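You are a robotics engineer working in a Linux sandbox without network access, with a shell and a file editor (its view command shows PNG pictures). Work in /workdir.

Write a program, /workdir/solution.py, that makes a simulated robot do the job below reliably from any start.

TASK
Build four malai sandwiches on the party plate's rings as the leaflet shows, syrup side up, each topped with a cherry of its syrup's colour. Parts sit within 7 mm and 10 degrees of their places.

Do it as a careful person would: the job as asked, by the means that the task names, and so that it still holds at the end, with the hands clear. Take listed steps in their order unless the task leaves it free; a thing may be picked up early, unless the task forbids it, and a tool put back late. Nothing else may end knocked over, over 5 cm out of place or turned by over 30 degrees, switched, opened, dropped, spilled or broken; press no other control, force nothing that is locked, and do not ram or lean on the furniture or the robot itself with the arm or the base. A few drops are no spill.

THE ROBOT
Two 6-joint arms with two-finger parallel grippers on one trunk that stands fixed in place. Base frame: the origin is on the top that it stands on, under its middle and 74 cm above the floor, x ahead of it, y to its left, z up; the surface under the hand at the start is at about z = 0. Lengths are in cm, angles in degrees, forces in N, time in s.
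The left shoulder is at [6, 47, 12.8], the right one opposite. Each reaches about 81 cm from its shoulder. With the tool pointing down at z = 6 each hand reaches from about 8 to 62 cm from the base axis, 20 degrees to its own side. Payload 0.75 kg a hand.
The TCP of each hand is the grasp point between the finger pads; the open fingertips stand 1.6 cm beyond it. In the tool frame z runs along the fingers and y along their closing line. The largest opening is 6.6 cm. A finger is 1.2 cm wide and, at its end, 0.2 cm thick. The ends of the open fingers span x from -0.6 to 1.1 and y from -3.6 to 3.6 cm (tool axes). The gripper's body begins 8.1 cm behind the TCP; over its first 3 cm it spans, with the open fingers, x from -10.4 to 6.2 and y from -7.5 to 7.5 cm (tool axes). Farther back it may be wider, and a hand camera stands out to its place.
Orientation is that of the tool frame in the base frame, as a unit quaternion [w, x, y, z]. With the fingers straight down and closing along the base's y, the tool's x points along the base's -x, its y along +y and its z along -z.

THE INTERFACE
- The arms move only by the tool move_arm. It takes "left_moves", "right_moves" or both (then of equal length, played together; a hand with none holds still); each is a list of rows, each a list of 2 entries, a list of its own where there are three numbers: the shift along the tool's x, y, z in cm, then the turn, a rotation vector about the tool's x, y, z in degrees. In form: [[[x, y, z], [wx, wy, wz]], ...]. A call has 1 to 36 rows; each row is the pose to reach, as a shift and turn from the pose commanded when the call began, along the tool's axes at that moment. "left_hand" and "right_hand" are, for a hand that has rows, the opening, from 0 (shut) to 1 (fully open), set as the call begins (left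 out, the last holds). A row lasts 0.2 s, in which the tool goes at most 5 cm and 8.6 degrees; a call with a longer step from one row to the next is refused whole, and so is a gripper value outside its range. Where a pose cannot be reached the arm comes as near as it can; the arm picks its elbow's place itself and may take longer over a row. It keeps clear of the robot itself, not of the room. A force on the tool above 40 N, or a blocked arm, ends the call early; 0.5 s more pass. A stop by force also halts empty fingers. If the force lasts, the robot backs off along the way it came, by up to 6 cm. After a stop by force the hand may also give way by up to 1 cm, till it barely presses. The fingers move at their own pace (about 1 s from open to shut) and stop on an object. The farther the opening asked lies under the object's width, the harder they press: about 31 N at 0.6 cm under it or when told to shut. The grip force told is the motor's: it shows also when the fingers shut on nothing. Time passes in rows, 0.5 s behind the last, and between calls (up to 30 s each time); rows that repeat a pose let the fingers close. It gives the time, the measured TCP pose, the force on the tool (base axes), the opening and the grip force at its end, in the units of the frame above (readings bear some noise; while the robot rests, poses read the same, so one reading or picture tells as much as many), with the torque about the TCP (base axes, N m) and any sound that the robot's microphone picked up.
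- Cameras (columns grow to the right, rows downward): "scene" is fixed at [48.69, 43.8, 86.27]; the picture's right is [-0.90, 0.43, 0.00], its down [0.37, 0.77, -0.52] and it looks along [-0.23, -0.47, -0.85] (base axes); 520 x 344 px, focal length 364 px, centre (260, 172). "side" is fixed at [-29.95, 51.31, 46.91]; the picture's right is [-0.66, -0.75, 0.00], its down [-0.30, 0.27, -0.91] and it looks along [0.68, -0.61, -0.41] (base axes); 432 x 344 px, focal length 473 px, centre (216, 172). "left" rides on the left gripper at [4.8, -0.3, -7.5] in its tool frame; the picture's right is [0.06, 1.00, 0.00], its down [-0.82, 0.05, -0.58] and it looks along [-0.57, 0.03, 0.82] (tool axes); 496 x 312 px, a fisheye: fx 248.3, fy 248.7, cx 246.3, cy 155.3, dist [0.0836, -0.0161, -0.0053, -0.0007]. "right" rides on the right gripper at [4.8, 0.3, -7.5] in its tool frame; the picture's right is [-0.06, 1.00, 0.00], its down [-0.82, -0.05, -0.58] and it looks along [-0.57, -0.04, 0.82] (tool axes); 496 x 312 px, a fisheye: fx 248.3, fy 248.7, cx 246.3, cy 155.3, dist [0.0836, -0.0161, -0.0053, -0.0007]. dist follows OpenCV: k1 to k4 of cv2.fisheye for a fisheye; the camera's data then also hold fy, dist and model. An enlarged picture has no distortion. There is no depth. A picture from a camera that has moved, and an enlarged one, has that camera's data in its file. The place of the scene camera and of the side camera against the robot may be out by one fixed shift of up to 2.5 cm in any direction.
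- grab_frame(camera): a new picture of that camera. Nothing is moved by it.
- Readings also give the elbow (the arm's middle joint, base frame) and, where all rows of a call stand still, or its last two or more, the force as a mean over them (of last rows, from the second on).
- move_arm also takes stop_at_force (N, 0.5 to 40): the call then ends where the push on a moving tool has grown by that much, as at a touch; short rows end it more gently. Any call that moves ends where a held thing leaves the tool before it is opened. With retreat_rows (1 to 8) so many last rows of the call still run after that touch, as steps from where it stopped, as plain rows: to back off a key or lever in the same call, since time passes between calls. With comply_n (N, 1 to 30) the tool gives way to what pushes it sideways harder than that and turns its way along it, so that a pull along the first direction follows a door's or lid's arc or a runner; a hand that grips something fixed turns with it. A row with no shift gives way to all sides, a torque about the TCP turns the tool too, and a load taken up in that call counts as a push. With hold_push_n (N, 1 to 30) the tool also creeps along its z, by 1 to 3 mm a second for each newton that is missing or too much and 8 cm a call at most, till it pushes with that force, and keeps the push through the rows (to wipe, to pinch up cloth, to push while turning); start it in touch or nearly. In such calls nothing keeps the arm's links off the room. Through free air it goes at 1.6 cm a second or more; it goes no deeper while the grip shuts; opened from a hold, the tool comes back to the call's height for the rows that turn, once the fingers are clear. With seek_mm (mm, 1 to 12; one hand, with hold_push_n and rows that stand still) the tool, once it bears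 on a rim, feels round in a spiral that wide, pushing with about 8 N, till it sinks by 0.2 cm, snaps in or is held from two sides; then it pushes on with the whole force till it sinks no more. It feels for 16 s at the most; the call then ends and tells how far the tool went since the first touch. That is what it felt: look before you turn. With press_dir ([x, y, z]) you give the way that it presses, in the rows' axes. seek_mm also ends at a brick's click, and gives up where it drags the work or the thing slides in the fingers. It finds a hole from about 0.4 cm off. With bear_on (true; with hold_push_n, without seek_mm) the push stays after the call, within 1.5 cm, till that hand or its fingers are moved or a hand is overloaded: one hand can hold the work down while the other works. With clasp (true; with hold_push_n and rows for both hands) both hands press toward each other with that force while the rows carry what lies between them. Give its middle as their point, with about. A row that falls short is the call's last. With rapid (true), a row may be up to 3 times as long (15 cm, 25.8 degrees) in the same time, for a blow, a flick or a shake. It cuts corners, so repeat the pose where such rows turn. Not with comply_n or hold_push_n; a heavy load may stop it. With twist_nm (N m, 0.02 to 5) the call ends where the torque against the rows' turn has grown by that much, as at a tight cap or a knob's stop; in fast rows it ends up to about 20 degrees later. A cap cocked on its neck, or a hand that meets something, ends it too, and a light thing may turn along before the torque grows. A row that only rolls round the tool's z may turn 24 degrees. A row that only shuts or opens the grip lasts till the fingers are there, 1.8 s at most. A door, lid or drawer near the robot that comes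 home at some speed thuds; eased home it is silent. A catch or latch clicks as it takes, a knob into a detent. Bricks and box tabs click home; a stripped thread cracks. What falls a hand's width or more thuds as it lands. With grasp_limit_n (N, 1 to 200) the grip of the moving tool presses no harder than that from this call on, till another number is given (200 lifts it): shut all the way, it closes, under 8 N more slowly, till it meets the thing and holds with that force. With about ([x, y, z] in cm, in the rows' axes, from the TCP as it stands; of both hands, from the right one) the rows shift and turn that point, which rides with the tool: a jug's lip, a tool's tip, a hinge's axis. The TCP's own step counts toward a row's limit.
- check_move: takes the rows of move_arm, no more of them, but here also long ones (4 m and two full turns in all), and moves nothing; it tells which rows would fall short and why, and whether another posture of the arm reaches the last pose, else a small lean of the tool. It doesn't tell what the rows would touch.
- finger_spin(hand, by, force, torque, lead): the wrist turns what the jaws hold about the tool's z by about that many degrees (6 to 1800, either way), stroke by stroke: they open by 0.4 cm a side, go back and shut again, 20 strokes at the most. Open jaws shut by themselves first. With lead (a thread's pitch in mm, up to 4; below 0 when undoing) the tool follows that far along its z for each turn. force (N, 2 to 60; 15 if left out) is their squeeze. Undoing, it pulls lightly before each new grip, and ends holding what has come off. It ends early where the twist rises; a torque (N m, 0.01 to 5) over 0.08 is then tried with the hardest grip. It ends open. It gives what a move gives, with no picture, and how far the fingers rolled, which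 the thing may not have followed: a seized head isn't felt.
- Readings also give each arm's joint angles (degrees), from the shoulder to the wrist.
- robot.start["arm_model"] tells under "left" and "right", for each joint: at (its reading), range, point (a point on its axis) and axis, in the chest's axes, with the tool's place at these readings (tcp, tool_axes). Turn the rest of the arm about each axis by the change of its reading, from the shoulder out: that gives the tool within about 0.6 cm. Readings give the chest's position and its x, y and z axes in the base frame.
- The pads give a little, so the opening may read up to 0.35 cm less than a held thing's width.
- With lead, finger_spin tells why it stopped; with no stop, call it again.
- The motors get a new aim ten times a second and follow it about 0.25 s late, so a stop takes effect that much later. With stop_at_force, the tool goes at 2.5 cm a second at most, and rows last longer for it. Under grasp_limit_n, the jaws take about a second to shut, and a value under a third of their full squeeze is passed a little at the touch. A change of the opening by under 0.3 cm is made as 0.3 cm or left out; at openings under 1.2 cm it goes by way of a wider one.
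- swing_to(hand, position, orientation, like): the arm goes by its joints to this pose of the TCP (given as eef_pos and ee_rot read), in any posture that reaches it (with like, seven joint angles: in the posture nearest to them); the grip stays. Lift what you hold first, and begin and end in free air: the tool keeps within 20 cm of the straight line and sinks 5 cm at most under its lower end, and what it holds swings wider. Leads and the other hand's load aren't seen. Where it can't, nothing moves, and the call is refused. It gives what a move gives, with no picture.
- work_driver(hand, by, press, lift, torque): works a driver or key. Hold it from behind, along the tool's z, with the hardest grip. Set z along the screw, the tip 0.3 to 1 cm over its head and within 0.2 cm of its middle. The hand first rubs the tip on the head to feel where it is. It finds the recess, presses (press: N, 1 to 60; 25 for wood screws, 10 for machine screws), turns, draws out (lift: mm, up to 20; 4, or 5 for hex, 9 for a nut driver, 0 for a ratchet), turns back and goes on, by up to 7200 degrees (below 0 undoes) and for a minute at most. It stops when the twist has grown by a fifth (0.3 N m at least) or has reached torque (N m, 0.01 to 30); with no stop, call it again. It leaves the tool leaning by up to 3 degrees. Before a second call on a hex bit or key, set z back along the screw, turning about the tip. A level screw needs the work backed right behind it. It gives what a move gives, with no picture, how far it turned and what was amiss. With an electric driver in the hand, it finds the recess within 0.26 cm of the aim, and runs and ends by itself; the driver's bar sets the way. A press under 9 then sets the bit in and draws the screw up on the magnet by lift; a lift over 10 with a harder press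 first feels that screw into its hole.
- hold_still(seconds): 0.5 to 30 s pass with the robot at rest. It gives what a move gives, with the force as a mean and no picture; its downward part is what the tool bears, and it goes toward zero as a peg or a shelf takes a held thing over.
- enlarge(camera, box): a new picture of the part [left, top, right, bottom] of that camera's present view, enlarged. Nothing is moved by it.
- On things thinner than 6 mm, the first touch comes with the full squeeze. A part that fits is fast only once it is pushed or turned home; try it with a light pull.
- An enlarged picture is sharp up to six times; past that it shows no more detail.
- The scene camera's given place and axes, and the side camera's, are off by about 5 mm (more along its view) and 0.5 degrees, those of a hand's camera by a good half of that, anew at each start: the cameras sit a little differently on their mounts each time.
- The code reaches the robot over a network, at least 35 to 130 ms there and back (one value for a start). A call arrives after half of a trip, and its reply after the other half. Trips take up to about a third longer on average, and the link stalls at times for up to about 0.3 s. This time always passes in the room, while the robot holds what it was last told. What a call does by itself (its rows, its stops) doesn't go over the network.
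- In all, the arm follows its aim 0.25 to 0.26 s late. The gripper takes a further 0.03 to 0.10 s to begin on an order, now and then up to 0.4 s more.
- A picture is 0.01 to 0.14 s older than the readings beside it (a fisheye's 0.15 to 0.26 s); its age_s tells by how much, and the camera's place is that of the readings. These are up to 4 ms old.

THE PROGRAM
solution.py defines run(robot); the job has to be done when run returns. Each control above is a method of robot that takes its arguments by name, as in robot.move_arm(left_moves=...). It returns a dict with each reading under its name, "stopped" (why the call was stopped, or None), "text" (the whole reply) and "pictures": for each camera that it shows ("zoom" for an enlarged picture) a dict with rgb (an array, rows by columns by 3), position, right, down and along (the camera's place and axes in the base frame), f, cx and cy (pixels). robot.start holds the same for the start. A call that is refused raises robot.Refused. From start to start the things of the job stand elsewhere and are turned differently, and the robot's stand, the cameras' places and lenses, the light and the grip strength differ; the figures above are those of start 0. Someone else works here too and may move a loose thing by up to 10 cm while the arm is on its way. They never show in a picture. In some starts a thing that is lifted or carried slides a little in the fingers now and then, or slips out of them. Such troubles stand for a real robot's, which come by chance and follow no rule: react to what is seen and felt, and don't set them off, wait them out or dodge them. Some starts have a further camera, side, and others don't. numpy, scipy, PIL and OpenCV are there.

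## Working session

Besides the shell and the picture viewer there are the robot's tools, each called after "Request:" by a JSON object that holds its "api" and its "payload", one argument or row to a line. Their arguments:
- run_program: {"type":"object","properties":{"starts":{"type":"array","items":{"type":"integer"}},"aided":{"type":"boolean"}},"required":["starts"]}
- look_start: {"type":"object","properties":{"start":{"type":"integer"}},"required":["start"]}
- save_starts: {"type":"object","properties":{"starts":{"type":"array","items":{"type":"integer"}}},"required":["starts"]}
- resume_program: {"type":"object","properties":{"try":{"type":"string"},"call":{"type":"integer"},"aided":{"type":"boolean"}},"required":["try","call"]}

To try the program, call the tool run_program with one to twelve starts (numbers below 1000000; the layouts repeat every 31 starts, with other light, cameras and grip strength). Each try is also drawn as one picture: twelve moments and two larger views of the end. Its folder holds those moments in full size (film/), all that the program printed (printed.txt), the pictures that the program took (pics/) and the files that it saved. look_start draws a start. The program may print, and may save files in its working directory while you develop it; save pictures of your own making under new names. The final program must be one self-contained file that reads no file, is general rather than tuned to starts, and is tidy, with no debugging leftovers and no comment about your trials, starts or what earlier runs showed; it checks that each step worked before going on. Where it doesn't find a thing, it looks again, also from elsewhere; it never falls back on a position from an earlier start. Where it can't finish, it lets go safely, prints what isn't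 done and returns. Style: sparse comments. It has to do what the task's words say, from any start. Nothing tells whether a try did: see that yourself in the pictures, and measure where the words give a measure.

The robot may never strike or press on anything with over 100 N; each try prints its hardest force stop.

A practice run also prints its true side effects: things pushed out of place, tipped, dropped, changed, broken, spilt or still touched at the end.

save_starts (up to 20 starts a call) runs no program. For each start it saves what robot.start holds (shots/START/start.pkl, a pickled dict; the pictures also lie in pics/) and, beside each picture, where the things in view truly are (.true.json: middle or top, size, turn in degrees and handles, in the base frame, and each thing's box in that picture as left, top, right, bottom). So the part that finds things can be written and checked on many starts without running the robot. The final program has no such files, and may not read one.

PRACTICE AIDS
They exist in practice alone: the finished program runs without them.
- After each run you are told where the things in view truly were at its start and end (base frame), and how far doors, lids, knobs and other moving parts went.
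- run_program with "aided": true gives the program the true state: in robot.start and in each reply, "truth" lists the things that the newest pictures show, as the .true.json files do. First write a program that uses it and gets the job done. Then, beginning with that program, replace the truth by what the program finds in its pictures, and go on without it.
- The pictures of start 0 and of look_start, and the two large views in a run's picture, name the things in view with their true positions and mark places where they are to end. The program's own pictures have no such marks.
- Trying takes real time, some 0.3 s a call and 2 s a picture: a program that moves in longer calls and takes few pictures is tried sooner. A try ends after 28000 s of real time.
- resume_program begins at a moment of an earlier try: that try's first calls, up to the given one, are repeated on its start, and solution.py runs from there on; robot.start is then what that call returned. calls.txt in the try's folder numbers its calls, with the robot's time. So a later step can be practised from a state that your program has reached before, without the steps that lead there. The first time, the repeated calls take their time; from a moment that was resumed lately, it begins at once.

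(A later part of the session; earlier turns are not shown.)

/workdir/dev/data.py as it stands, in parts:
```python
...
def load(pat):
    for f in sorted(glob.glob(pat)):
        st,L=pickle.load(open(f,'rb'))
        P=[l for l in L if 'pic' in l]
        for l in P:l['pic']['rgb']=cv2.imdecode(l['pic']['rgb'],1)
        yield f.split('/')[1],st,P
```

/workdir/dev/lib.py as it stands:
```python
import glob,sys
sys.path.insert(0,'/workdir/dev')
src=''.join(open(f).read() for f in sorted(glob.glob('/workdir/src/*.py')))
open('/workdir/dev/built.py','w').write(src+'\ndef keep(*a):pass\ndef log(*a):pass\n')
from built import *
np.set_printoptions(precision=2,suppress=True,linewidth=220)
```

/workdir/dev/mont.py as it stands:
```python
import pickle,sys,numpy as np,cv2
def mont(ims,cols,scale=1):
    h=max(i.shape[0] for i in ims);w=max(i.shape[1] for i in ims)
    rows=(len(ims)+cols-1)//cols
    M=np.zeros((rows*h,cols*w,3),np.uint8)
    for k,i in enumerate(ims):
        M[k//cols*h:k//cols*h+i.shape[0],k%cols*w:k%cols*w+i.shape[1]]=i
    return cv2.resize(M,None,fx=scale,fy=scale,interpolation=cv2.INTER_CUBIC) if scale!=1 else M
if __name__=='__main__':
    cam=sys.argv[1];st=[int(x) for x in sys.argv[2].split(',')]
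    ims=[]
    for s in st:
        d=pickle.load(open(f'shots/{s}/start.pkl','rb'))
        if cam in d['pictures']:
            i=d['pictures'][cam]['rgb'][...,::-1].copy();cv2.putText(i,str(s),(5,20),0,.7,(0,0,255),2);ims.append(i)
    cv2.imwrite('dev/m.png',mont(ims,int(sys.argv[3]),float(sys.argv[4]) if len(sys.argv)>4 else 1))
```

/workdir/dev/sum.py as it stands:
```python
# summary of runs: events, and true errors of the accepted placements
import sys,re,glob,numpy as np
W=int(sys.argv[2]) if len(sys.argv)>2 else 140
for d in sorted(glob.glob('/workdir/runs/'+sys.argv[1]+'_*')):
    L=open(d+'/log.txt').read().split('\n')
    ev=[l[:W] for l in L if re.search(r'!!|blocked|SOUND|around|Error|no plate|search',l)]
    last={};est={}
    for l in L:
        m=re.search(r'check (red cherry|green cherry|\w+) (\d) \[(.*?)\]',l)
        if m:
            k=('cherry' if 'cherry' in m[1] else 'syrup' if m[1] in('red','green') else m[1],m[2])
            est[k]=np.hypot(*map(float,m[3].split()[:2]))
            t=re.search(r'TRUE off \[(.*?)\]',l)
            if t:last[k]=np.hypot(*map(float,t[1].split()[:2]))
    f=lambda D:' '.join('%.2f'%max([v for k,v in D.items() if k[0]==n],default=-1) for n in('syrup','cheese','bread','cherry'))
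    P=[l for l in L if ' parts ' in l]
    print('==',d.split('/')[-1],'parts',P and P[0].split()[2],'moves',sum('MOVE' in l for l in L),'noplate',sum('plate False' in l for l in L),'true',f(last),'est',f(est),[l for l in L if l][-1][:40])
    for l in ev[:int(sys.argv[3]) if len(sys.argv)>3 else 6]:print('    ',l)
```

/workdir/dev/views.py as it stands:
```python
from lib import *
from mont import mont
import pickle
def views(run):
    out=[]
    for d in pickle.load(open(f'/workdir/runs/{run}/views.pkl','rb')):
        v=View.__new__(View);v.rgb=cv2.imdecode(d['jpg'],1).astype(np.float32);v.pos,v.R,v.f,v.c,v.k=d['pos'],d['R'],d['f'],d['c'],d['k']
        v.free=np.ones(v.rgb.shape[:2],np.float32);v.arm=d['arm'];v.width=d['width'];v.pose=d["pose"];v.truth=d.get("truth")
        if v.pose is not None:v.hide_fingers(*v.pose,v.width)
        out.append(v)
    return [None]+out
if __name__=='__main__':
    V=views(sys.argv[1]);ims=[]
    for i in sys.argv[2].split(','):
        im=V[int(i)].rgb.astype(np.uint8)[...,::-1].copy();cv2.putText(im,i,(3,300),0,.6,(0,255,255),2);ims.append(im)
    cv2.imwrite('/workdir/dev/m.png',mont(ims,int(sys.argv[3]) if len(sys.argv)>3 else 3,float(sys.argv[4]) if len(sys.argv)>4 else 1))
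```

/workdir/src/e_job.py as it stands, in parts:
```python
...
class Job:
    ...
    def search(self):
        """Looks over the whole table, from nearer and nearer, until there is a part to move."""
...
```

Request:
{"api": "run_program", "payload": {
  "starts": [1,13,16,28,0,25],
  "aided": true
}}

```text
start 1: the program ran to its end; ended at 542 s after 343 calls; force stops 0; side effects: none; picture: runs/015_start1/film.png
truly, at the start (base frame, cm): party plate middle [29.9, -7.2, 0.9], turned -88.0 degrees; red syrup round middle [26.5, 28.1, 1.0], turned -89.0 degrees; malai cheese disc middle [23.3, -42.5, 0.9], turned -89.0 degrees; small white bread round middle [43.5, 28.3, 1.0], turned -89.0 degrees; red candied cherry middle [30.2, 12.5, 1.2], turned -89.0 degrees; green syrup round middle [35.0, 28.2, 1.0], turned -89.0 degrees; malai cheese disc middle [34.4, -43.7, 0.9], turned -90.0 degrees; small white bread round middle [43.6, 19.7, 1.0], turned -89.0 degrees; green candied cherry middle [39.2, 12.7, 1.2], turned -89.0 degrees; red syrup round middle [35.1, 19.6, 1.0], turned -89.0 degrees; malai cheese disc middle [34.4, -35.1, 0.9], turned -90.0 degrees; small white bread round middle [42.9, -43.7, 1.0], turned -90.0 degrees; red candied cherry middle [38.4, -28.1, 1.2], turned -90.0 degrees; green syrup round middle [26.6, 19.5, 1.0], turned -89.0 degrees; malai cheese disc middle [13.6, -29.3, 0.5], turned 153.0 degrees; small white bread round middle [42.9, -35.1, 1.0], turned -90.0 degrees
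truly, at the end (base frame, cm): party plate middle [29.9, -7.2, 0.9], turned -88.0 degrees; red syrup round middle [34.4, -2.2, 1.1], turned -107.0 degrees; malai cheese disc middle [34.5, -2.3, 2.1], turned -36.0 degrees; small white bread round middle [34.5, -2.4, 3.1], turned -93.0 degrees; red candied cherry middle [34.5, -2.4, 4.5], turned -94.0 degrees; green syrup round middle [25.1, -2.5, 1.1], turned -126.0 degrees; malai cheese disc middle [25.3, -11.9, 2.1], turned -35.0 degrees; small white bread round middle [25.1, -2.8, 3.1], turned -102.0 degrees; green candied cherry middle [25.1, -2.6, 4.5], turned -117.0 degrees; red syrup round middle [25.2, -11.8, 1.1], turned -118.0 degrees; malai cheese disc middle [25.0, -2.6, 2.1], turned -51.0 degrees; small white bread round middle [34.8, -11.6, 3.1], turned -39.0 degrees; red candied cherry middle [25.4, -12.1, 4.5], turned -58.0 degrees; green syrup round middle [34.7, -11.5, 1.1], turned -67.0 degrees; malai cheese disc middle [34.8, -11.7, 2.1], turned 117.0 degrees; small white bread round middle [25.3, -11.9, 3.1], turned -32.0 degrees
views 99 moves 16 blocked 0 grip 9.4 [99] END [4, 4, 4, 4] t 541.7

start 13: the program ran to its end; ended at 377 s after 253 calls; force stops 0; side effects: none; picture: runs/015_start13/film.png
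truly, at the start (base frame, cm): party plate middle [29.5, -5.5, 0.9], turned 180.0 degrees; red syrup round middle [25.3, 29.2, 1.0], turned -88.0 degrees; malai cheese disc middle [15.3, -31.3, 0.5], turned 123.0 degrees; small white bread round middle [42.3, 29.9, 1.0], turned -88.0 degrees; red candied cherry middle [29.4, 13.8, 1.2], turned -88.0 degrees; green syrup round middle [33.8, 29.6, 1.0], turned -88.0 degrees; malai cheese disc middle [34.2, -42.8, 0.9], turned -90.0 degrees; small white bread round middle [42.6, 21.3, 1.0], turned -88.0 degrees; green candied cherry middle [38.4, 14.1, 1.2], turned -88.0 degrees; red syrup round middle [34.1, 21.0, 1.0], turned -88.0 degrees; malai cheese disc middle [34.2, -34.2, 0.9], turned -90.0 degrees; small white bread round middle [42.7, -42.8, 1.0], turned -90.0 degrees; red candied cherry middle [38.2, -27.2, 1.2], turned -90.0 degrees; green syrup round middle [25.6, 20.6, 1.0], turned -88.0 degrees; malai cheese disc middle [25.1, -44.8, 0.9], turned -180.0 degrees; small white bread round middle [42.7, -34.2, 1.0], turned -90.0 degrees
truly, at the end (base frame, cm): party plate middle [29.5, -5.5, 0.9], turned 180.0 degrees; red syrup round middle [34.2, -0.7, 1.1], turned -105.0 degrees; malai cheese disc middle [15.3, -31.3, 0.5], turned 123.0 degrees; small white bread round middle [42.2, 29.9, 1.0], turned -88.0 degrees; red candied cherry middle [29.4, 13.8, 1.2], turned -88.0 degrees; green syrup round middle [27.0, 7.0, 1.9], turned -121.0 degrees; malai cheese disc middle [34.2, -42.8, 0.9], turned -90.0 degrees; small white bread round middle [42.6, 21.3, 1.0], turned -88.0 degrees; green candied cherry middle [38.4, 14.1, 1.2], turned -88.0 degrees; red syrup round middle [24.9, -10.1, 1.1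], turned -122.0 degrees; malai cheese disc middle [34.2, -34.2, 0.9], turned -90.0 degrees; small white bread round middle [42.7, -42.8, 1.0], turned -90.0 degrees; red candied cherry middle [38.2, -27.2, 1.2], turned -90.0 degrees; green syrup round middle [34.2, -10.1, 1.1], turned -98.0 degrees; malai cheese disc middle [25.1, -44.8, 0.9], turned -180.0 degrees; small white bread round middle [42.7, -34.2, 1.0], turned -90.0 degrees
Stopped: a part is not found or can't be taken
Not done: the far left sandwich lacks cheese, bread, red cherry
Not done: the far right sandwich lacks cheese, bread, green cherry
Not done: the near left sandwich lacks green, cheese, bread, green cherry
Not done: the near right sandwich lacks cheese, bread, red cherry
views 104 moves 6 blocked 1 grip 22.8 [104] END [1, 1, 0, 1] t 376.8

start 16: the program ran to its end; ended at 583 s after 384 calls; force stops 0; side effects: none; picture: runs/015_start16/film.png
truly, at the start (base frame, cm): party plate middle [33.3, -7.4, 0.9], turned -93.0 degrees; red syrup round middle [24.7, 26.7, 1.0], turned -86.0 degrees; malai cheese disc middle [24.5, -38.6, 0.9], turned 86.0 degrees; small white bread round middle [41.7, 28.0, 1.0], turned -86.0 degrees; red candied cherry middle [29.4, 11.4, 1.2], turned -86.0 degrees; green syrup round middle [33.2, 27.3, 1.0], turned -86.0 degrees; malai cheese disc middle [35.4, -42.3, 0.9], turned -89.0 degrees; small white bread round middle [42.3, 19.4, 1.0], turned -86.0 degrees; green candied cherry middle [38.4, 12.1, 1.2], turned -86.0 degrees; red syrup round middle [33.8, 18.8, 1.0], turned -86.0 degrees; malai cheese disc middle [35.3, -33.7, 0.9], turned -89.0 degrees; small white bread round middle [43.9, -42.2, 1.0], turned -89.0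 degrees; red candied cherry middle [39.2, -26.6, 1.2], turned -89.0 degrees; green syrup round middle [25.4, 18.1, 1.0], turned -86.0 degrees; malai cheese disc middle [16.6, -37.6, 0.5], turned -9.0 degrees; small white bread round middle [43.8, -33.6, 1.0], turned -89.0 degrees
truly, at the end (base frame, cm): party plate middle [33.3, -7.3, 0.9], turned -93.0 degrees; red syrup round middle [38.1, -2.7, 1.1], turned -96.0 degrees; malai cheese disc middle [38.2, -2.8, 2.1], turned 125.0 degrees; small white bread round middle [28.9, -2.4, 3.1], turned -122.0 degrees; red candied cherry middle [38.2, -2.8, 4.5], turned -81.0 degrees; green syrup round middle [37.7, -12.4, 1.1], turned -58.0 degrees; malai cheese disc middle [28.4, -11.7, 2.1], turned -41.0 degrees; small white bread round middle [38.3, -2.9, 3.1], turned -100.0 degrees; green candied cherry middle [28.8, -2.3, 4.5], turned -109.0 degrees; red syrup round middle [28.3, -11.6, 1.1], turned -90.0 degrees; malai cheese disc middle [28.9, -2.4, 2.1], turned -51.0 degrees; small white bread round middle [37.8, -12.2, 3.1], turned -44.0 degrees; red candied cherry middle [28.4, -11.8, 4.5], turned -63.0 degrees; green syrup round middle [28.8, -2.2, 1.1], turned -174.0 degrees; malai cheese disc middle [37.9, -12.1, 2.1], turned 11.0 degrees; small white bread round middle [28.4, -11.7, 3.1], turned -31.0 degrees
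views 109 moves 19 blocked 0 grip 4.5 [109] END [4, 4, 4, 4] t 582.5

start 28: the program ran to its end; ended at 535 s after 357 calls; force stops 0; side effects: none; picture: runs/015_start28/film.png
truly, at the start (base frame, cm): party plate middle [31.9, -7.2, 0.9], turned -93.0 degrees; red syrup round middle [25.7, 28.8, 1.0], turned -90.0 degrees; malai cheese disc middle [23.4, -45.2, 0.9], turned -122.0 degrees; small white bread round middle [42.7, 28.8, 1.0], turned -90.0 degrees; red candied cherry middle [29.2, 13.2, 1.2], turned -90.0 degrees; green syrup round middle [34.2, 28.8, 1.0], turned -90.0 degrees; malai cheese disc middle [34.2, -42.8, 0.9], turned -90.0 degrees; small white bread round middle [42.7, 20.2, 1.0], turned -90.0 degrees; green candied cherry middle [38.2, 13.2, 1.2], turned -90.0 degrees; red syrup round middle [34.2, 20.2, 1.0], turned -90.0 degrees; malai cheese disc middle [34.2, -34.2, 0.9], turned -90.0 degrees; small white bread round middle [42.7, -42.8, 1.0], turned -90.0 degrees; red candied cherry middle [38.2, -27.2, 1.2], turned -90.0 degrees; green syrup round middle [25.7, 20.2, 1.0], turned -90.0 degrees; malai cheese disc middle [17.4, -31.5, 0.5], turned 130.0 degrees; small white bread round middle [42.7, -34.2, 1.0], turned -90.0 degrees
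truly, at the end (base frame, cm): party plate middle [32.2, -7.1, 0.9], turned -93.0 degrees; red syrup round middle [37.1, -2.7, 1.1], turned -100.0 degrees; malai cheese disc middle [36.7, -12.0, 2.1], turned -114.0 degrees; small white bread round middle [37.0, -2.6, 3.1], turned -97.0 degrees; red candied cherry middle [37.1, -2.7, 4.5], turned -87.0 degrees; green syrup round middle [27.7, -2.1, 1.1], turned -123.0 degrees; malai cheese disc middle [37.3, -2.7, 2.1], turned -43.0 degrees; small white bread round middle [27.9, -2.3, 3.1], turned -105.0 degrees; green candied cherry middle [27.6, -2.1, 4.5], turned -120.0 degrees; red syrup round middle [27.1, -11.3, 1.1], turned -122.0 degrees; malai cheese disc middle [27.7, -2.2, 2.1], turned -49.0 degrees; small white bread round middle [36.7, -11.8, 3.1], turned -42.0 degrees; red candied cherry middle [27.3, -11.5, 4.5], turned -62.0 degrees; green syrup round middle [36.6, -11.7, 1.1], turned -134.0 degrees; malai cheese disc middle [27.2, -11.5, 2.1], turned 175.0 degrees; small white bread round middle [27.3, -11.5, 3.1], turned -30.0 degrees
views 99 moves 16 blocked 0 grip 9.4 [99] END [4, 4, 4, 4] t 535.3

start 0: the program ran to its end; ended at 557 s after 340 calls; force stops 0; side effects: none; picture: runs/015_start0/film.png
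truly, at the start (base frame, cm): party plate middle [31.4, -8.2, 0.9], turned -3.0 degrees; red syrup round middle [25.7, 28.8, 1.0], turned -90.0 degrees; malai cheese disc middle [24.3, -35.9, 0.9], turned -101.0 degrees; small white bread round middle [42.7, 28.8, 1.0], turned -90.0 degrees; red candied cherry middle [29.2, 13.2, 1.2], turned -90.0 degrees; green syrup round middle [34.2, 28.8, 1.0], turned -90.0 degrees; malai cheese disc middle [34.2, -42.8, 0.9], turned -90.0 degrees; small white bread round middle [42.7, 20.2, 1.0], turned -90.0 degrees; green candied cherry middle [38.2, 13.2, 1.2], turned -90.0 degrees; red syrup round middle [34.2, 20.2, 1.0], turned -90.0 degrees; malai cheese disc middle [34.2, -34.2, 0.9], turned -90.0 degrees; small white bread round middle [42.7, -42.8, 1.0], turned -90.0 degrees; red candied cherry middle [38.2, -27.2, 1.2], turned -90.0 degrees; green syrup round middle [25.7, 20.2, 1.0], turned -90.0 degrees; malai cheese disc middle [14.2, -30.5, 0.5], turned -55.0 degrees; small white bread round middle [42.7, -34.2, 1.0], turned -90.0 degrees
truly, at the end (base frame, cm): party plate middle [31.3, -8.4, 0.9], turned -2.0 degrees; red syrup round middle [36.2, -3.8, 1.1], turned -107.0 degrees; malai cheese disc middle [36.2, -3.9, 2.1], turned -76.0 degrees; small white bread round middle [36.3, -3.9, 3.1], turned -93.0 degrees; red candied cherry middle [36.1, -3.7, 4.5], turned -88.0 degrees; green syrup round middle [26.7, -3.2, 1.1], turned -125.0 degrees; malai cheese disc middle [26.4, -12.9, 2.1], turned -39.0 degrees; small white bread round middle [26.8, -3.5, 3.1], turned -102.0 degrees; green candied cherry middle [26.7, -3.4, 4.5], turned -116.0 degrees; red syrup round middle [26.2, -12.6, 1.1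], turned -93.0 degrees; malai cheese disc middle [26.8, -3.5, 2.1], turned -50.0 degrees; small white bread round middle [35.8, -13.2, 3.1], turned -42.0 degrees; red candied cherry middle [26.4, -13.0, 4.5], turned -62.0 degrees; green syrup round middle [35.5, -13.1, 1.1], turned -135.0 degrees; malai cheese disc middle [35.9, -13.3, 2.1], turned -66.0 degrees; small white bread round middle [26.4, -12.8, 3.1], turned -30.0 degrees
views 98 moves 16 blocked 0 grip 12.5 [98] END [4, 4, 4, 4] t 556.8

start 25: the program ran to its end; ended at 543 s after 340 calls; force stops 0; side effects: none; picture: runs/015_start25/film.png
truly, at the start (base frame, cm): party plate middle [34.4, -1.1, 0.9], turned 3.0 degrees; red syrup round middle [26.0, 34.7, 1.0], turned -90.0 degrees; malai cheese disc middle [26.0, -38.1, 0.9], turned -92.0 degrees; small white bread round middle [43.0, 34.8, 1.0], turned -90.0 degrees; red candied cherry middle [29.6, 19.1, 1.2], turned -90.0 degrees; green syrup round middle [34.5, 34.7, 1.0], turned -90.0 degrees; malai cheese disc middle [34.5, -38.5, 0.9], turned -92.0 degrees; small white bread round middle [43.1, 26.2, 1.0], turned -90.0 degrees; green candied cherry middle [38.6, 19.2, 1.2], turned -90.0 degrees; red syrup round middle [34.6, 26.1, 1.0], turned -90.0 degrees; malai cheese disc middle [34.9, -29.9, 0.9], turned -92.0 degrees; small white bread round middle [43.0, -38.8, 1.0], turned -92.0 degrees; red candied cherry middle [39.1, -23.0, 1.2], turned -92.0 degrees; green syrup round middle [26.1, 26.1, 1.0], turned -90.0 degrees; malai cheese disc middle [24.2, -22.6, 0.9], turned -110.0 degrees; small white bread round middle [43.4, -30.2, 1.0], turned -92.0 degrees
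truly, at the end (base frame, cm): party plate middle [34.6, -1.1, 0.9], turned 3.0 degrees; red syrup round middle [39.0, 4.0, 1.1], turned -107.0 degrees; malai cheese disc middle [30.1, -6.0, 2.1], turned -56.0 degrees; small white bread round middle [38.8, 4.0, 3.1], turned -136.0 degrees; red candied cherry middle [39.0, 3.8, 4.5], turned -92.0 degrees; green syrup round middle [29.4, 3.5, 1.1], turned -128.0 degrees; malai cheese disc middle [39.5, -5.6, 2.1], turned -57.0 degrees; small white bread round middle [29.4, 3.2, 3.1], turned -101.0 degrees; green candied cherry middle [29.6, 3.5, 4.5], turned -116.0 degrees; red syrup round middle [30.1, -5.8, 1.1], turned -123.0 degrees; malai cheese disc middle [29.3, 3.2, 2.1], turned -57.0 degrees; small white bread round middle [39.5, -5.5, 3.1], turned -43.0 degrees; red candied cherry middle [30.1, -6.0, 4.5], turned -74.0 degrees; green syrup round middle [39.6, -5.5, 1.1], turned -115.0 degrees; malai cheese disc middle [38.6, 3.9, 2.1], turned -87.0 degrees; small white bread round middle [30.2, -5.9, 3.1], turned -92.0 degrees
views 98 moves 16 blocked 0 grip 9.5 [98] END [4, 4, 4, 4] t 543.1
```

```bash
cd /workdir && python dev/sum.py 015 140 3; sed -n '/green.*to 2/,$p' runs/015_start13/log.txt | grep -v -E '^(left|right|chest)' | cut -c1-250 | head -40
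```

```text
== 015_start0 parts 16 moves 16 noplate 0 true 0.41 0.08 0.14 0.18 est 0.30 0.13 0.17 0.30 [98] END [4, 4, 4, 4]
== 015_start1 parts 16 moves 16 noplate 0 true 0.27 0.17 0.17 0.09 est 0.17 0.15 0.15 0.15 [99] END [4, 4, 4, 4]
== 015_start13 parts 16 moves 6 noplate 0 true 0.14 -1.00 -1.00 -1.00 est 0.12 -1.00 -1.00 -1.00 [104] END [1, 1, 0, 1]
     [21]   around [25.36 20.76  0.28] [('green', array([33.52, 29.79,  0.4 ])), ('green', array([24.01, 15.42,  0.4 ])), ('red', array([25.01, 2
     [31]    !! clock: 155.9
     [31] blocked reply["stopped"] or "out of reach") <run_path>.Blocked: stopped in row 17 (left hand): the held thing left the tool; the comman
== 015_start16 parts 16 moves 19 noplate 0 true 0.21 0.21 0.08 0.08 est 0.20 0.17 0.11 0.14 [109] END [4, 4, 4, 4]
     [77]   around [42.53 19.54  0.34] [('bread', array([36.6 , 17.75,  0.09])), ('bread', array([41.94, 28.18,  0.13])), ('red cherry', array([2
== 015_start25 parts 16 moves 16 noplate 0 true 0.26 0.17 0.30 0.16 est 0.13 0.26 0.33 0.11 [98] END [4, 4, 4, 4]
== 015_start28 parts 16 moves 16 noplate 0 true 0.34 0.17 0.25 0.16 est 0.33 0.12 0.22 0.23 [99] END [4, 4, 4, 4]
[29] MOVE left green [33.52 29.79  0.4 ] to 2 True
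[30]   hover left [-32.04  10.  ] [33.43 29.72  0.28]
[31]   low [-32.24  10.  ] crowd 0.00 [33.41 29.73  0.27] [-0.02  0.02 -0.01] 0.92 Tabs [-0.29  0.23 -0.13]
[31]   grip [ 0.07 -0.03  0.14] 5.25 1.8
[31]    !! clock: 155.9
ri
[31] blocked reply["stopped"] or "out of reach") <run_path>.Blocked: stopped in row 17 (left hand): the held thing left the tool; the commanded pose is now the measured one 
[31]    FORCE left 22.8 0.0 0.0
[31]    go left [25.4   2.18  8.31] left [-0.07  0.22 -0.9 ] 
[32]   around [25.3   2.15  0.  ] [('green cherry', array([38.13, 14.17,  0.4 ]))]
[33]   around [24.52 -0.56  0.51] [('green cherry', array([38.13, 14.17,  0.4 ]))]
[33] MOVE left green [25.36 20.76  0.28] to 2 True
[35]   around [25.36 20.76  0.28] [('red', array([24.95, 29.42,  0.33])), ('red cherry', array([29.02, 13.82,  0.4 ])), ('green cherry', array([38.13, 14.17,  0.4 ]))]
[36]   around [25.36 20.76  0.28] [('red', array([24.95, 29.42,  0.33])), ('red cherry', array([29.02, 13.82,  0.4 ])), ('green cherry', array([38.13, 14.17,  0.4 ]))]
[37]   around [25.36 20.76  0.28] [('bread', array([41.82, 30.15,  0.4 ])), ('bread', array([42.22, 21.52,  0.4 ])), ('green cherry', array([38.13, 14.17,  0.4 ]))]
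[38]   around [25.36 20.76  0.28] [('bread', array([42.33, 21.59,  0.4 ])), ('red cherry', array([29.02, 13.82,  0.4 ]))]
[38] MOVE left red [24.95 29.42  0.33] to 0 True
[39]   hover left [-42.89  10.  ] [24.94 29.37  0.29]
[40]   low [-42.99  10.  ] crowd 0.00 [24.93 29.38  0.34] [-0.01  0.02  0.05] 0.97 Tabs [-0.27  0.18 -0.06]
[40]    FORCE left 10.1 4.82 0.0
[40]   grip [ 0.08 -0.06  0.07] 4.82 3.0
[41]   carry slid [-0.02  0.01  0.07] 0.77 plate True Trel [ 0.05 -0.02 -0.16]
[41]   down [-59.67] [ 0.01 -0.13  0.04] 4.82
[42]   check red 0 [0.02 0.12 0.  ] 0.95 red Trel [ 0.04 -0.   -0.02] TRUE off [0.  0.1 0.5] plate [29.5 -5.5] 180.0
[42] search
[43]   around [28.  6.  0.] [('bread', array([42.33, 21.59,  0.4 ])), ('green cherry', array([38.13, 14.17,  0.4 ])), ('red cherry', array([29.02, 13.82,  0.4 ]))]
[44]   around [28. 20.  0.] [('bread', array([41.82, 30.15,  0.4 ])), ('green cherry', array([38.13, 14.17,  0.4 ])), ('red cherry', array([29.02, 13.82,  0.4 ]))]
[45]   around [28. 34.  0.] [('bread', array([42.33, 21.59,  0.4 ])), ('bread', array([41.82, 30.15,  0.4 ]))]
[46]   around [42. 34.  0.] [('bread', array([41.82, 30.15,  0.4 ])), ('red cherry', array([29.02, 13.82,  0.4 ])), ('green cherry', array([38.13, 14.17,  0.4 ]))]
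[47]   around [42. 20.  0.] [('bread', array([42.33, 21.59,  0.4 ])), ('bread', array([41.82, 30.15,  0.4 ])), ('red cherry', array([29.02, 13.82,  0.4 ])), ('green cherry', array([38.13, 14.17,  0.4 ]))]
[48]   around [42.  6.  0.] []
[49]   around [42. -8.  0.] []
[50]   around [28. -8.  0.] [('red cherry', array([ 38.26, -27.23,   0.4 ])), ('green cherry', array([ 29.04, -27.21,   0.4 ]))]
[51]   around [14. -8.  0.] [('cheese', array([ 15.09, -31.12,   0.4 ])), ('green cherry', array([ 29.04, -27.21,   0.4 ]))]
[52]   around [14.  6.  0.] [('red cherry', array([29.02, 13.82,  0.4 ])), ('green cherry', array([38.13, 14.17,  0.4 ]))]
[53]   around [14. 20.  0.] [('bread', array([41.82, 30.15,  0.4 ]))]
[54]   around [ 28. -36.   0.] [('cheese', array([ 33.94, -42.85,   0.4 ])), ('cheese', array([ 33.98, -34.11,   0.4 ])), ('cheese', array([ 24.62, -44.78,   0.4 ])), ('bread', array([ 42.63, -34.16,   0.4 ])), ('red cherry', array([ 38.26, -27.23,  
[55]   around [ 28. -50.   0.] [('cheese', array([ 24.83, -44.63,   0.4 ])), ('cheese', array([ 34.2 , -42.65,   0.4 ])), ('bread', array([ 42.62, -42.7 ,   0.4 ])), ('green cherry', array([ 29.04, -27.21,   0.4 ]))]
[56]   around [ 42. -50.   0.] [('bread', array([ 42.52, -42.76,   0.4 ])), ('bread', array([ 42.61, -33.99,   0.4 ])), ('red cherry', array([ 38.26, -27.23,   0.4 ]))]
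[57]   around [ 42. -36.   0.] [('bread', array([ 42.35, -42.9 ,   0.4 ])), ('bread', array([ 42.39, -34.19,   0.4 ])), ('red cherry', array([ 37.95, -26.87,   0.4 ]))]
```

```bash
cd /workdir && sed -n '1,14p' runs/015_start13/log.txt | cut -c1-200 | tail -11;  python dev/views.py 015_start13 31,32,33,43,47,52 2 1.3
```

```text
[18] MOVE left green [25.12 20.53  0.4 ] to 1 True
[19]   hover left [-84.18  20.  ] [25.36 20.76  0.28]
[20]   low [-83.61  20.  ] crowd 0.00 [24.98 20.41  1.19] [-0.37 -0.36  0.91] 0.09 T?
[21]   around [25.36 20.76  0.28] [('green', array([33.52, 29.79,  0.4 ])), ('green', array([24.01, 15.42,  0.4 ])), ('red', array([25.01, 29.4 ,  0.37])), ('red', array([34.05, 21.06,  0.21])), ('red
[21] MOVE left green [24.01 15.42  0.4 ] to 1 True
[22]   hover left [-85.33  20.  ] [24.03 15.38  0.23]
[23]   low [-55.32  20.  ] crowd 0.19 [24.08 15.4   0.3 ] [0.05 0.01 0.07] 0.94 Tabs [-0.22  0.1  -0.1 ]
[23]   grip [-0.05 -0.02  0.12] 5.18 2.6
[23]    FORCE left 8.6 4.62 None
[24]   carry slid [0.16 0.02 0.62] 0.77 plate True Trel [ 0.06 -0.08 -0.11]
[24]   down [-63.94] [-0.03  0.   -0.24] 4.69
```

View /workdir/dev/m.png

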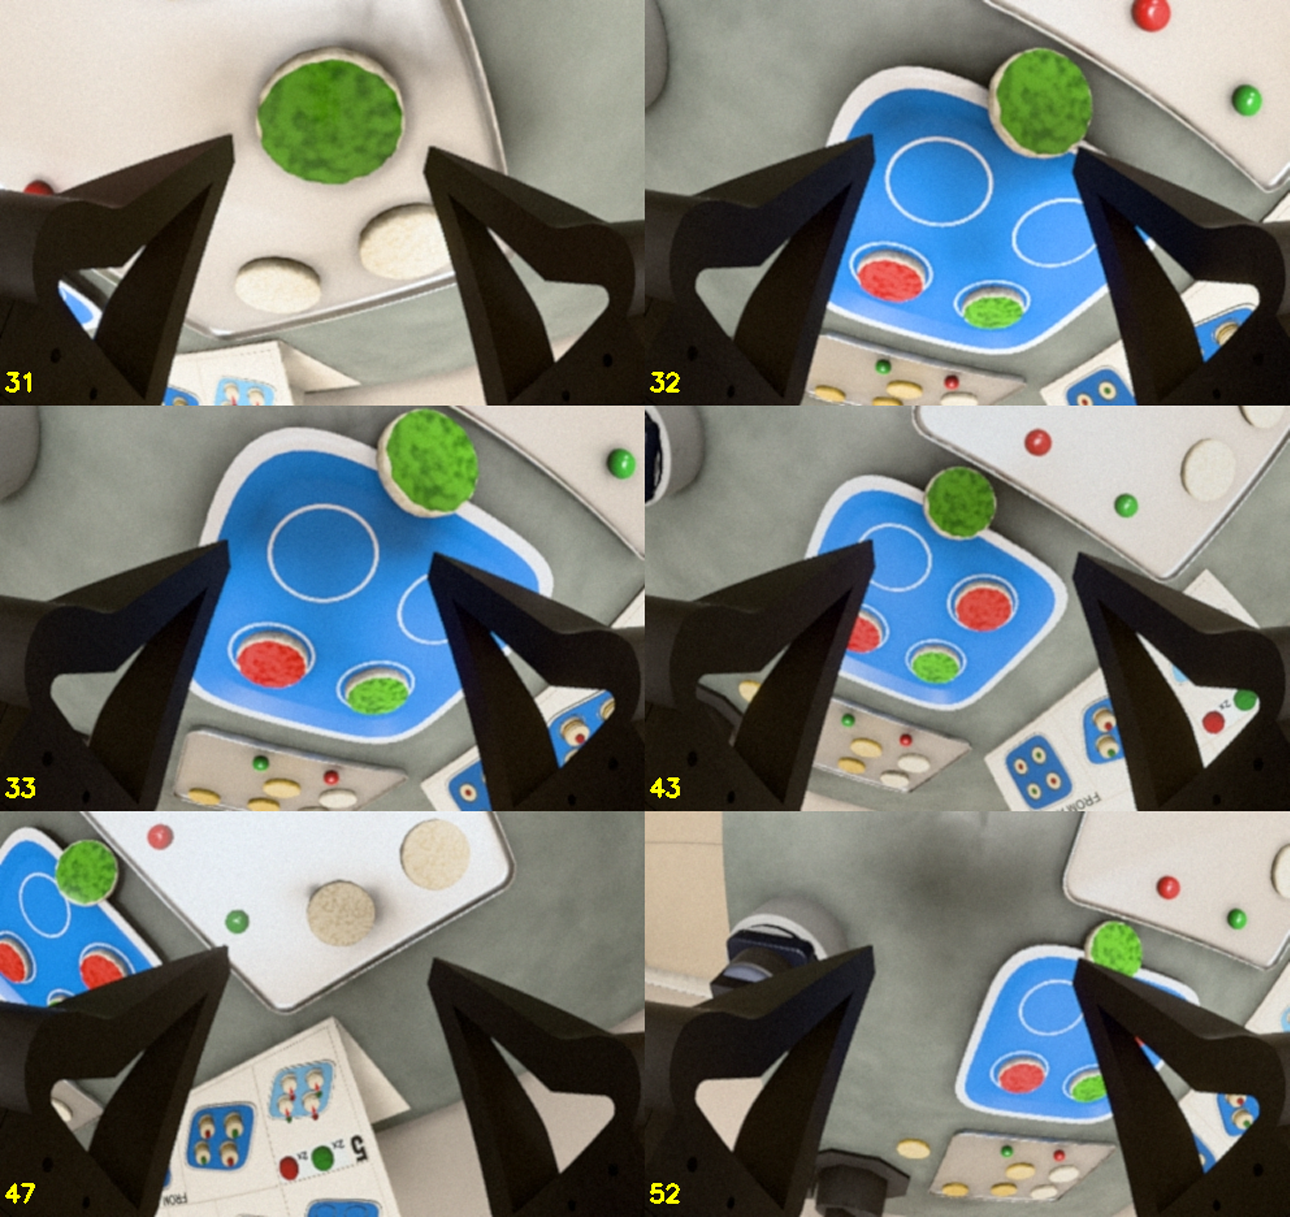

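```bash
cd /workdir && python - <<'EOF'
import pickle
V=pickle.load(open('runs/015_start13/views.pkl','rb'))
for t in V[32]['truth']:
    if 'green syrup' in t['name'] or 'plate' in t['name']: print(t)
EOF
grep -h -E 'slid' runs/015_*/log.txt runs/011_*/log.txt runs/009_*/log.txt | python -c "
import sys,re,numpy as np
for l in sys.stdin:
    v=np.array(re.search(r'slid \[(.*?)\]',l)[1].split(),float)
    if np.linalg.norm(v)>.35:print(l[:90].strip())
"; grep -c . runs/011_start13/log.txt; grep -n -E 'slid|MOVE' runs/011_start13/log.txt | head -8 | cut -c1-100; cat dev/g5.py | head -30
```

```text
{'name': 'party plate', 'centre': [29.5, -5.5, 0.9], 'size': [23.6, 23.6, 1.7], 'yaw': 180.0, 'tilt': 0, 'foot_top_z': [0.0, 1.7]}
{'name': 'green syrup round', 'centre': [27.0, 7.0, 1.9], 'size': [5.4, 5.4, 1.2], 'yaw': -121.0, 'tilt': 32, 'foot_top_z': [-0.5, 4.4]}
{'name': 'green syrup round', 'centre': [34.2, -10.1, 1.1], 'size': [5.4, 5.4, 1.2], 'yaw': -98.0, 'tilt': 0, 'foot_top_z': [0.5, 1.7]}
[24]   carry slid [0.16 0.02 0.62] 0.77 plate True Trel [ 0.06 -0.08 -0.11]
[82]   carry [56.57] slid [ 0.18 -0.07 -0.49] 0.44 plate False [0. 0. 0.] Trel [-0.14 -0.2
[83]   carry [56.57] slid [-0.05  0.1   0.35] 0.50 plate False [0. 0. 0.] Trel [-0.23 -0.0
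[118]   carry [55.34] slid [0.01 0.2  0.98] 0.38 plate False [0. 0. 0.] Trel [ 0.57  1.28
[119]   carry [55.34] slid [-0.41  0.12  1.18] 0.11 plate False [0. 0. 0.] Trel [ 0.87  1.
[120]   carry [55.34] slid [0.26 0.11 0.64] 0.38 plate False [0. 0. 0.] Trel [ 0.41  0.91
[121]   carry [55.34] slid [0.71 0.13 0.03] 0.50 plate False [0. 0. 0.] Trel [ 0.12  0.53
[127]   carry [56.59] slid [ 0.14  0.07 -0.71] 0.36 plate False [0. 0. 0.] Trel [-0.31 -0.
[29]   carry [-57.66] slid [-0.44  0.01  0.12] 0.70 plate True [-0.02  0.01 -0.06] Trel [
[94]   carry [48.54] slid [ 0.25  0.02 -0.3 ] 0.58 plate True [-0.17  0.06 -0.14] T?
[63]   carry [59.94] slid [-0.22 -0.07  0.46] 0.52 plate True [ 0.02 -0.04 -0.07] Trel [ 0
229
4:[18] MOVE left green [25.14 20.51  0.4 ] to 1 True
9:[21]   carry [-64.1] slid [-0.04  0.01  0.07] 0.70 plate True [ 0.02 -0.02  0.13] Trel [ 0.07 -0.1
12:[22] MOVE left red [33.86 20.9   0.19] to 3 True
16:[25]   carry [-72.22] slid [-0.05  0.02  0.08] 0.73 plate True [0.03 0.04 0.01] Trel [ 0.04 -0.11
19:[26] MOVE left green [33.21 29.64  0.4 ] to 2 True
24:[29]   carry [-68.96] slid [-0.05 -0.02  0.05] 0.72 plate True [ 0.04 -0.02  0.02] Trel [ 0.06 -0
27:[30] MOVE left red [24.81 29.15  0.4 ] to 0 True
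31:[33]   carry [-59.82] slid [-0.03  0.01  0.05] 0.73 plate True [-0.03  0.   -0.04] Trel [ 0.07 -0
from views import *
import built
V=views('009_start31');ims=[]
def draw(v,k,b,M=np.eye(3),t=''):
    u0=v.project(b+UP*.6);h=max(50,int(1.35*v.f[0]*RADIUS[k]/np.linalg.norm(b-v.pos)));s=390/(2*h)
    A=np.array([[s,0,195-s*u0[0]],[0,s,195-s*u0[1]]])
    im=cv2.warpAffine(v.rgb,A,(390,390),flags=cv2.INTER_CUBIC).clip(0,255).astype(np.uint8)[...,::-1].copy()
    X,along,out=outline(v,k,b,M);te=np.clip(0.5+4*(unit(X-v.pos)*out).sum(1),0,1)[:,None]
    N,f,st=find_edges(v,X,along,out,6,lambda rgb,_:edge_score(k,rgb,te))
    for u,w,q in zip(v.project(X),v.project(f),st):
        cv2.circle(im,tuple((A@[*u,1]).round().astype(int).tolist()),1,(255,0,255),-1)
        if q>3:cv2.circle(im,tuple((A@[*w,1]).round().astype(int).tolist()),2,(0,255,0),-1)
    cv2.putText(im,t,(3,15),0,.5,(0,255,255),1);return im
if __name__=='__main__':
  for i,b in ((64,[25.9,-12.8,2.52]),(68,[34.95,-13.4,2.52]),(85,[26,-12.7,2.52]),(93,[25.96,-3.4,2.52])):
    v=V[i];b,ag=fit_part(v,'bread',np.array(b),slack=(2,2,.03));ims.append(draw(v,'bread',b,t='%d %.2f'%(i,ag)))
  for i in (63,67,76,80):
    v=V[i];p,R=v.pose;s=1-(v.width+.1)/5.4;M=np.eye(3)-s*np.outer(R[:,1],R[:,1])
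    b,ag=fit_part(v,'bread',p+R@[.35,0,1.85],M,slack=(.5,.5,.2));ims.append(draw(v,'bread',b,M,t='%d %.2f %s'%(i,ag,(b-p)@R)))
  cv2.imwrite('dev/m.png',mont(ims,4))
```

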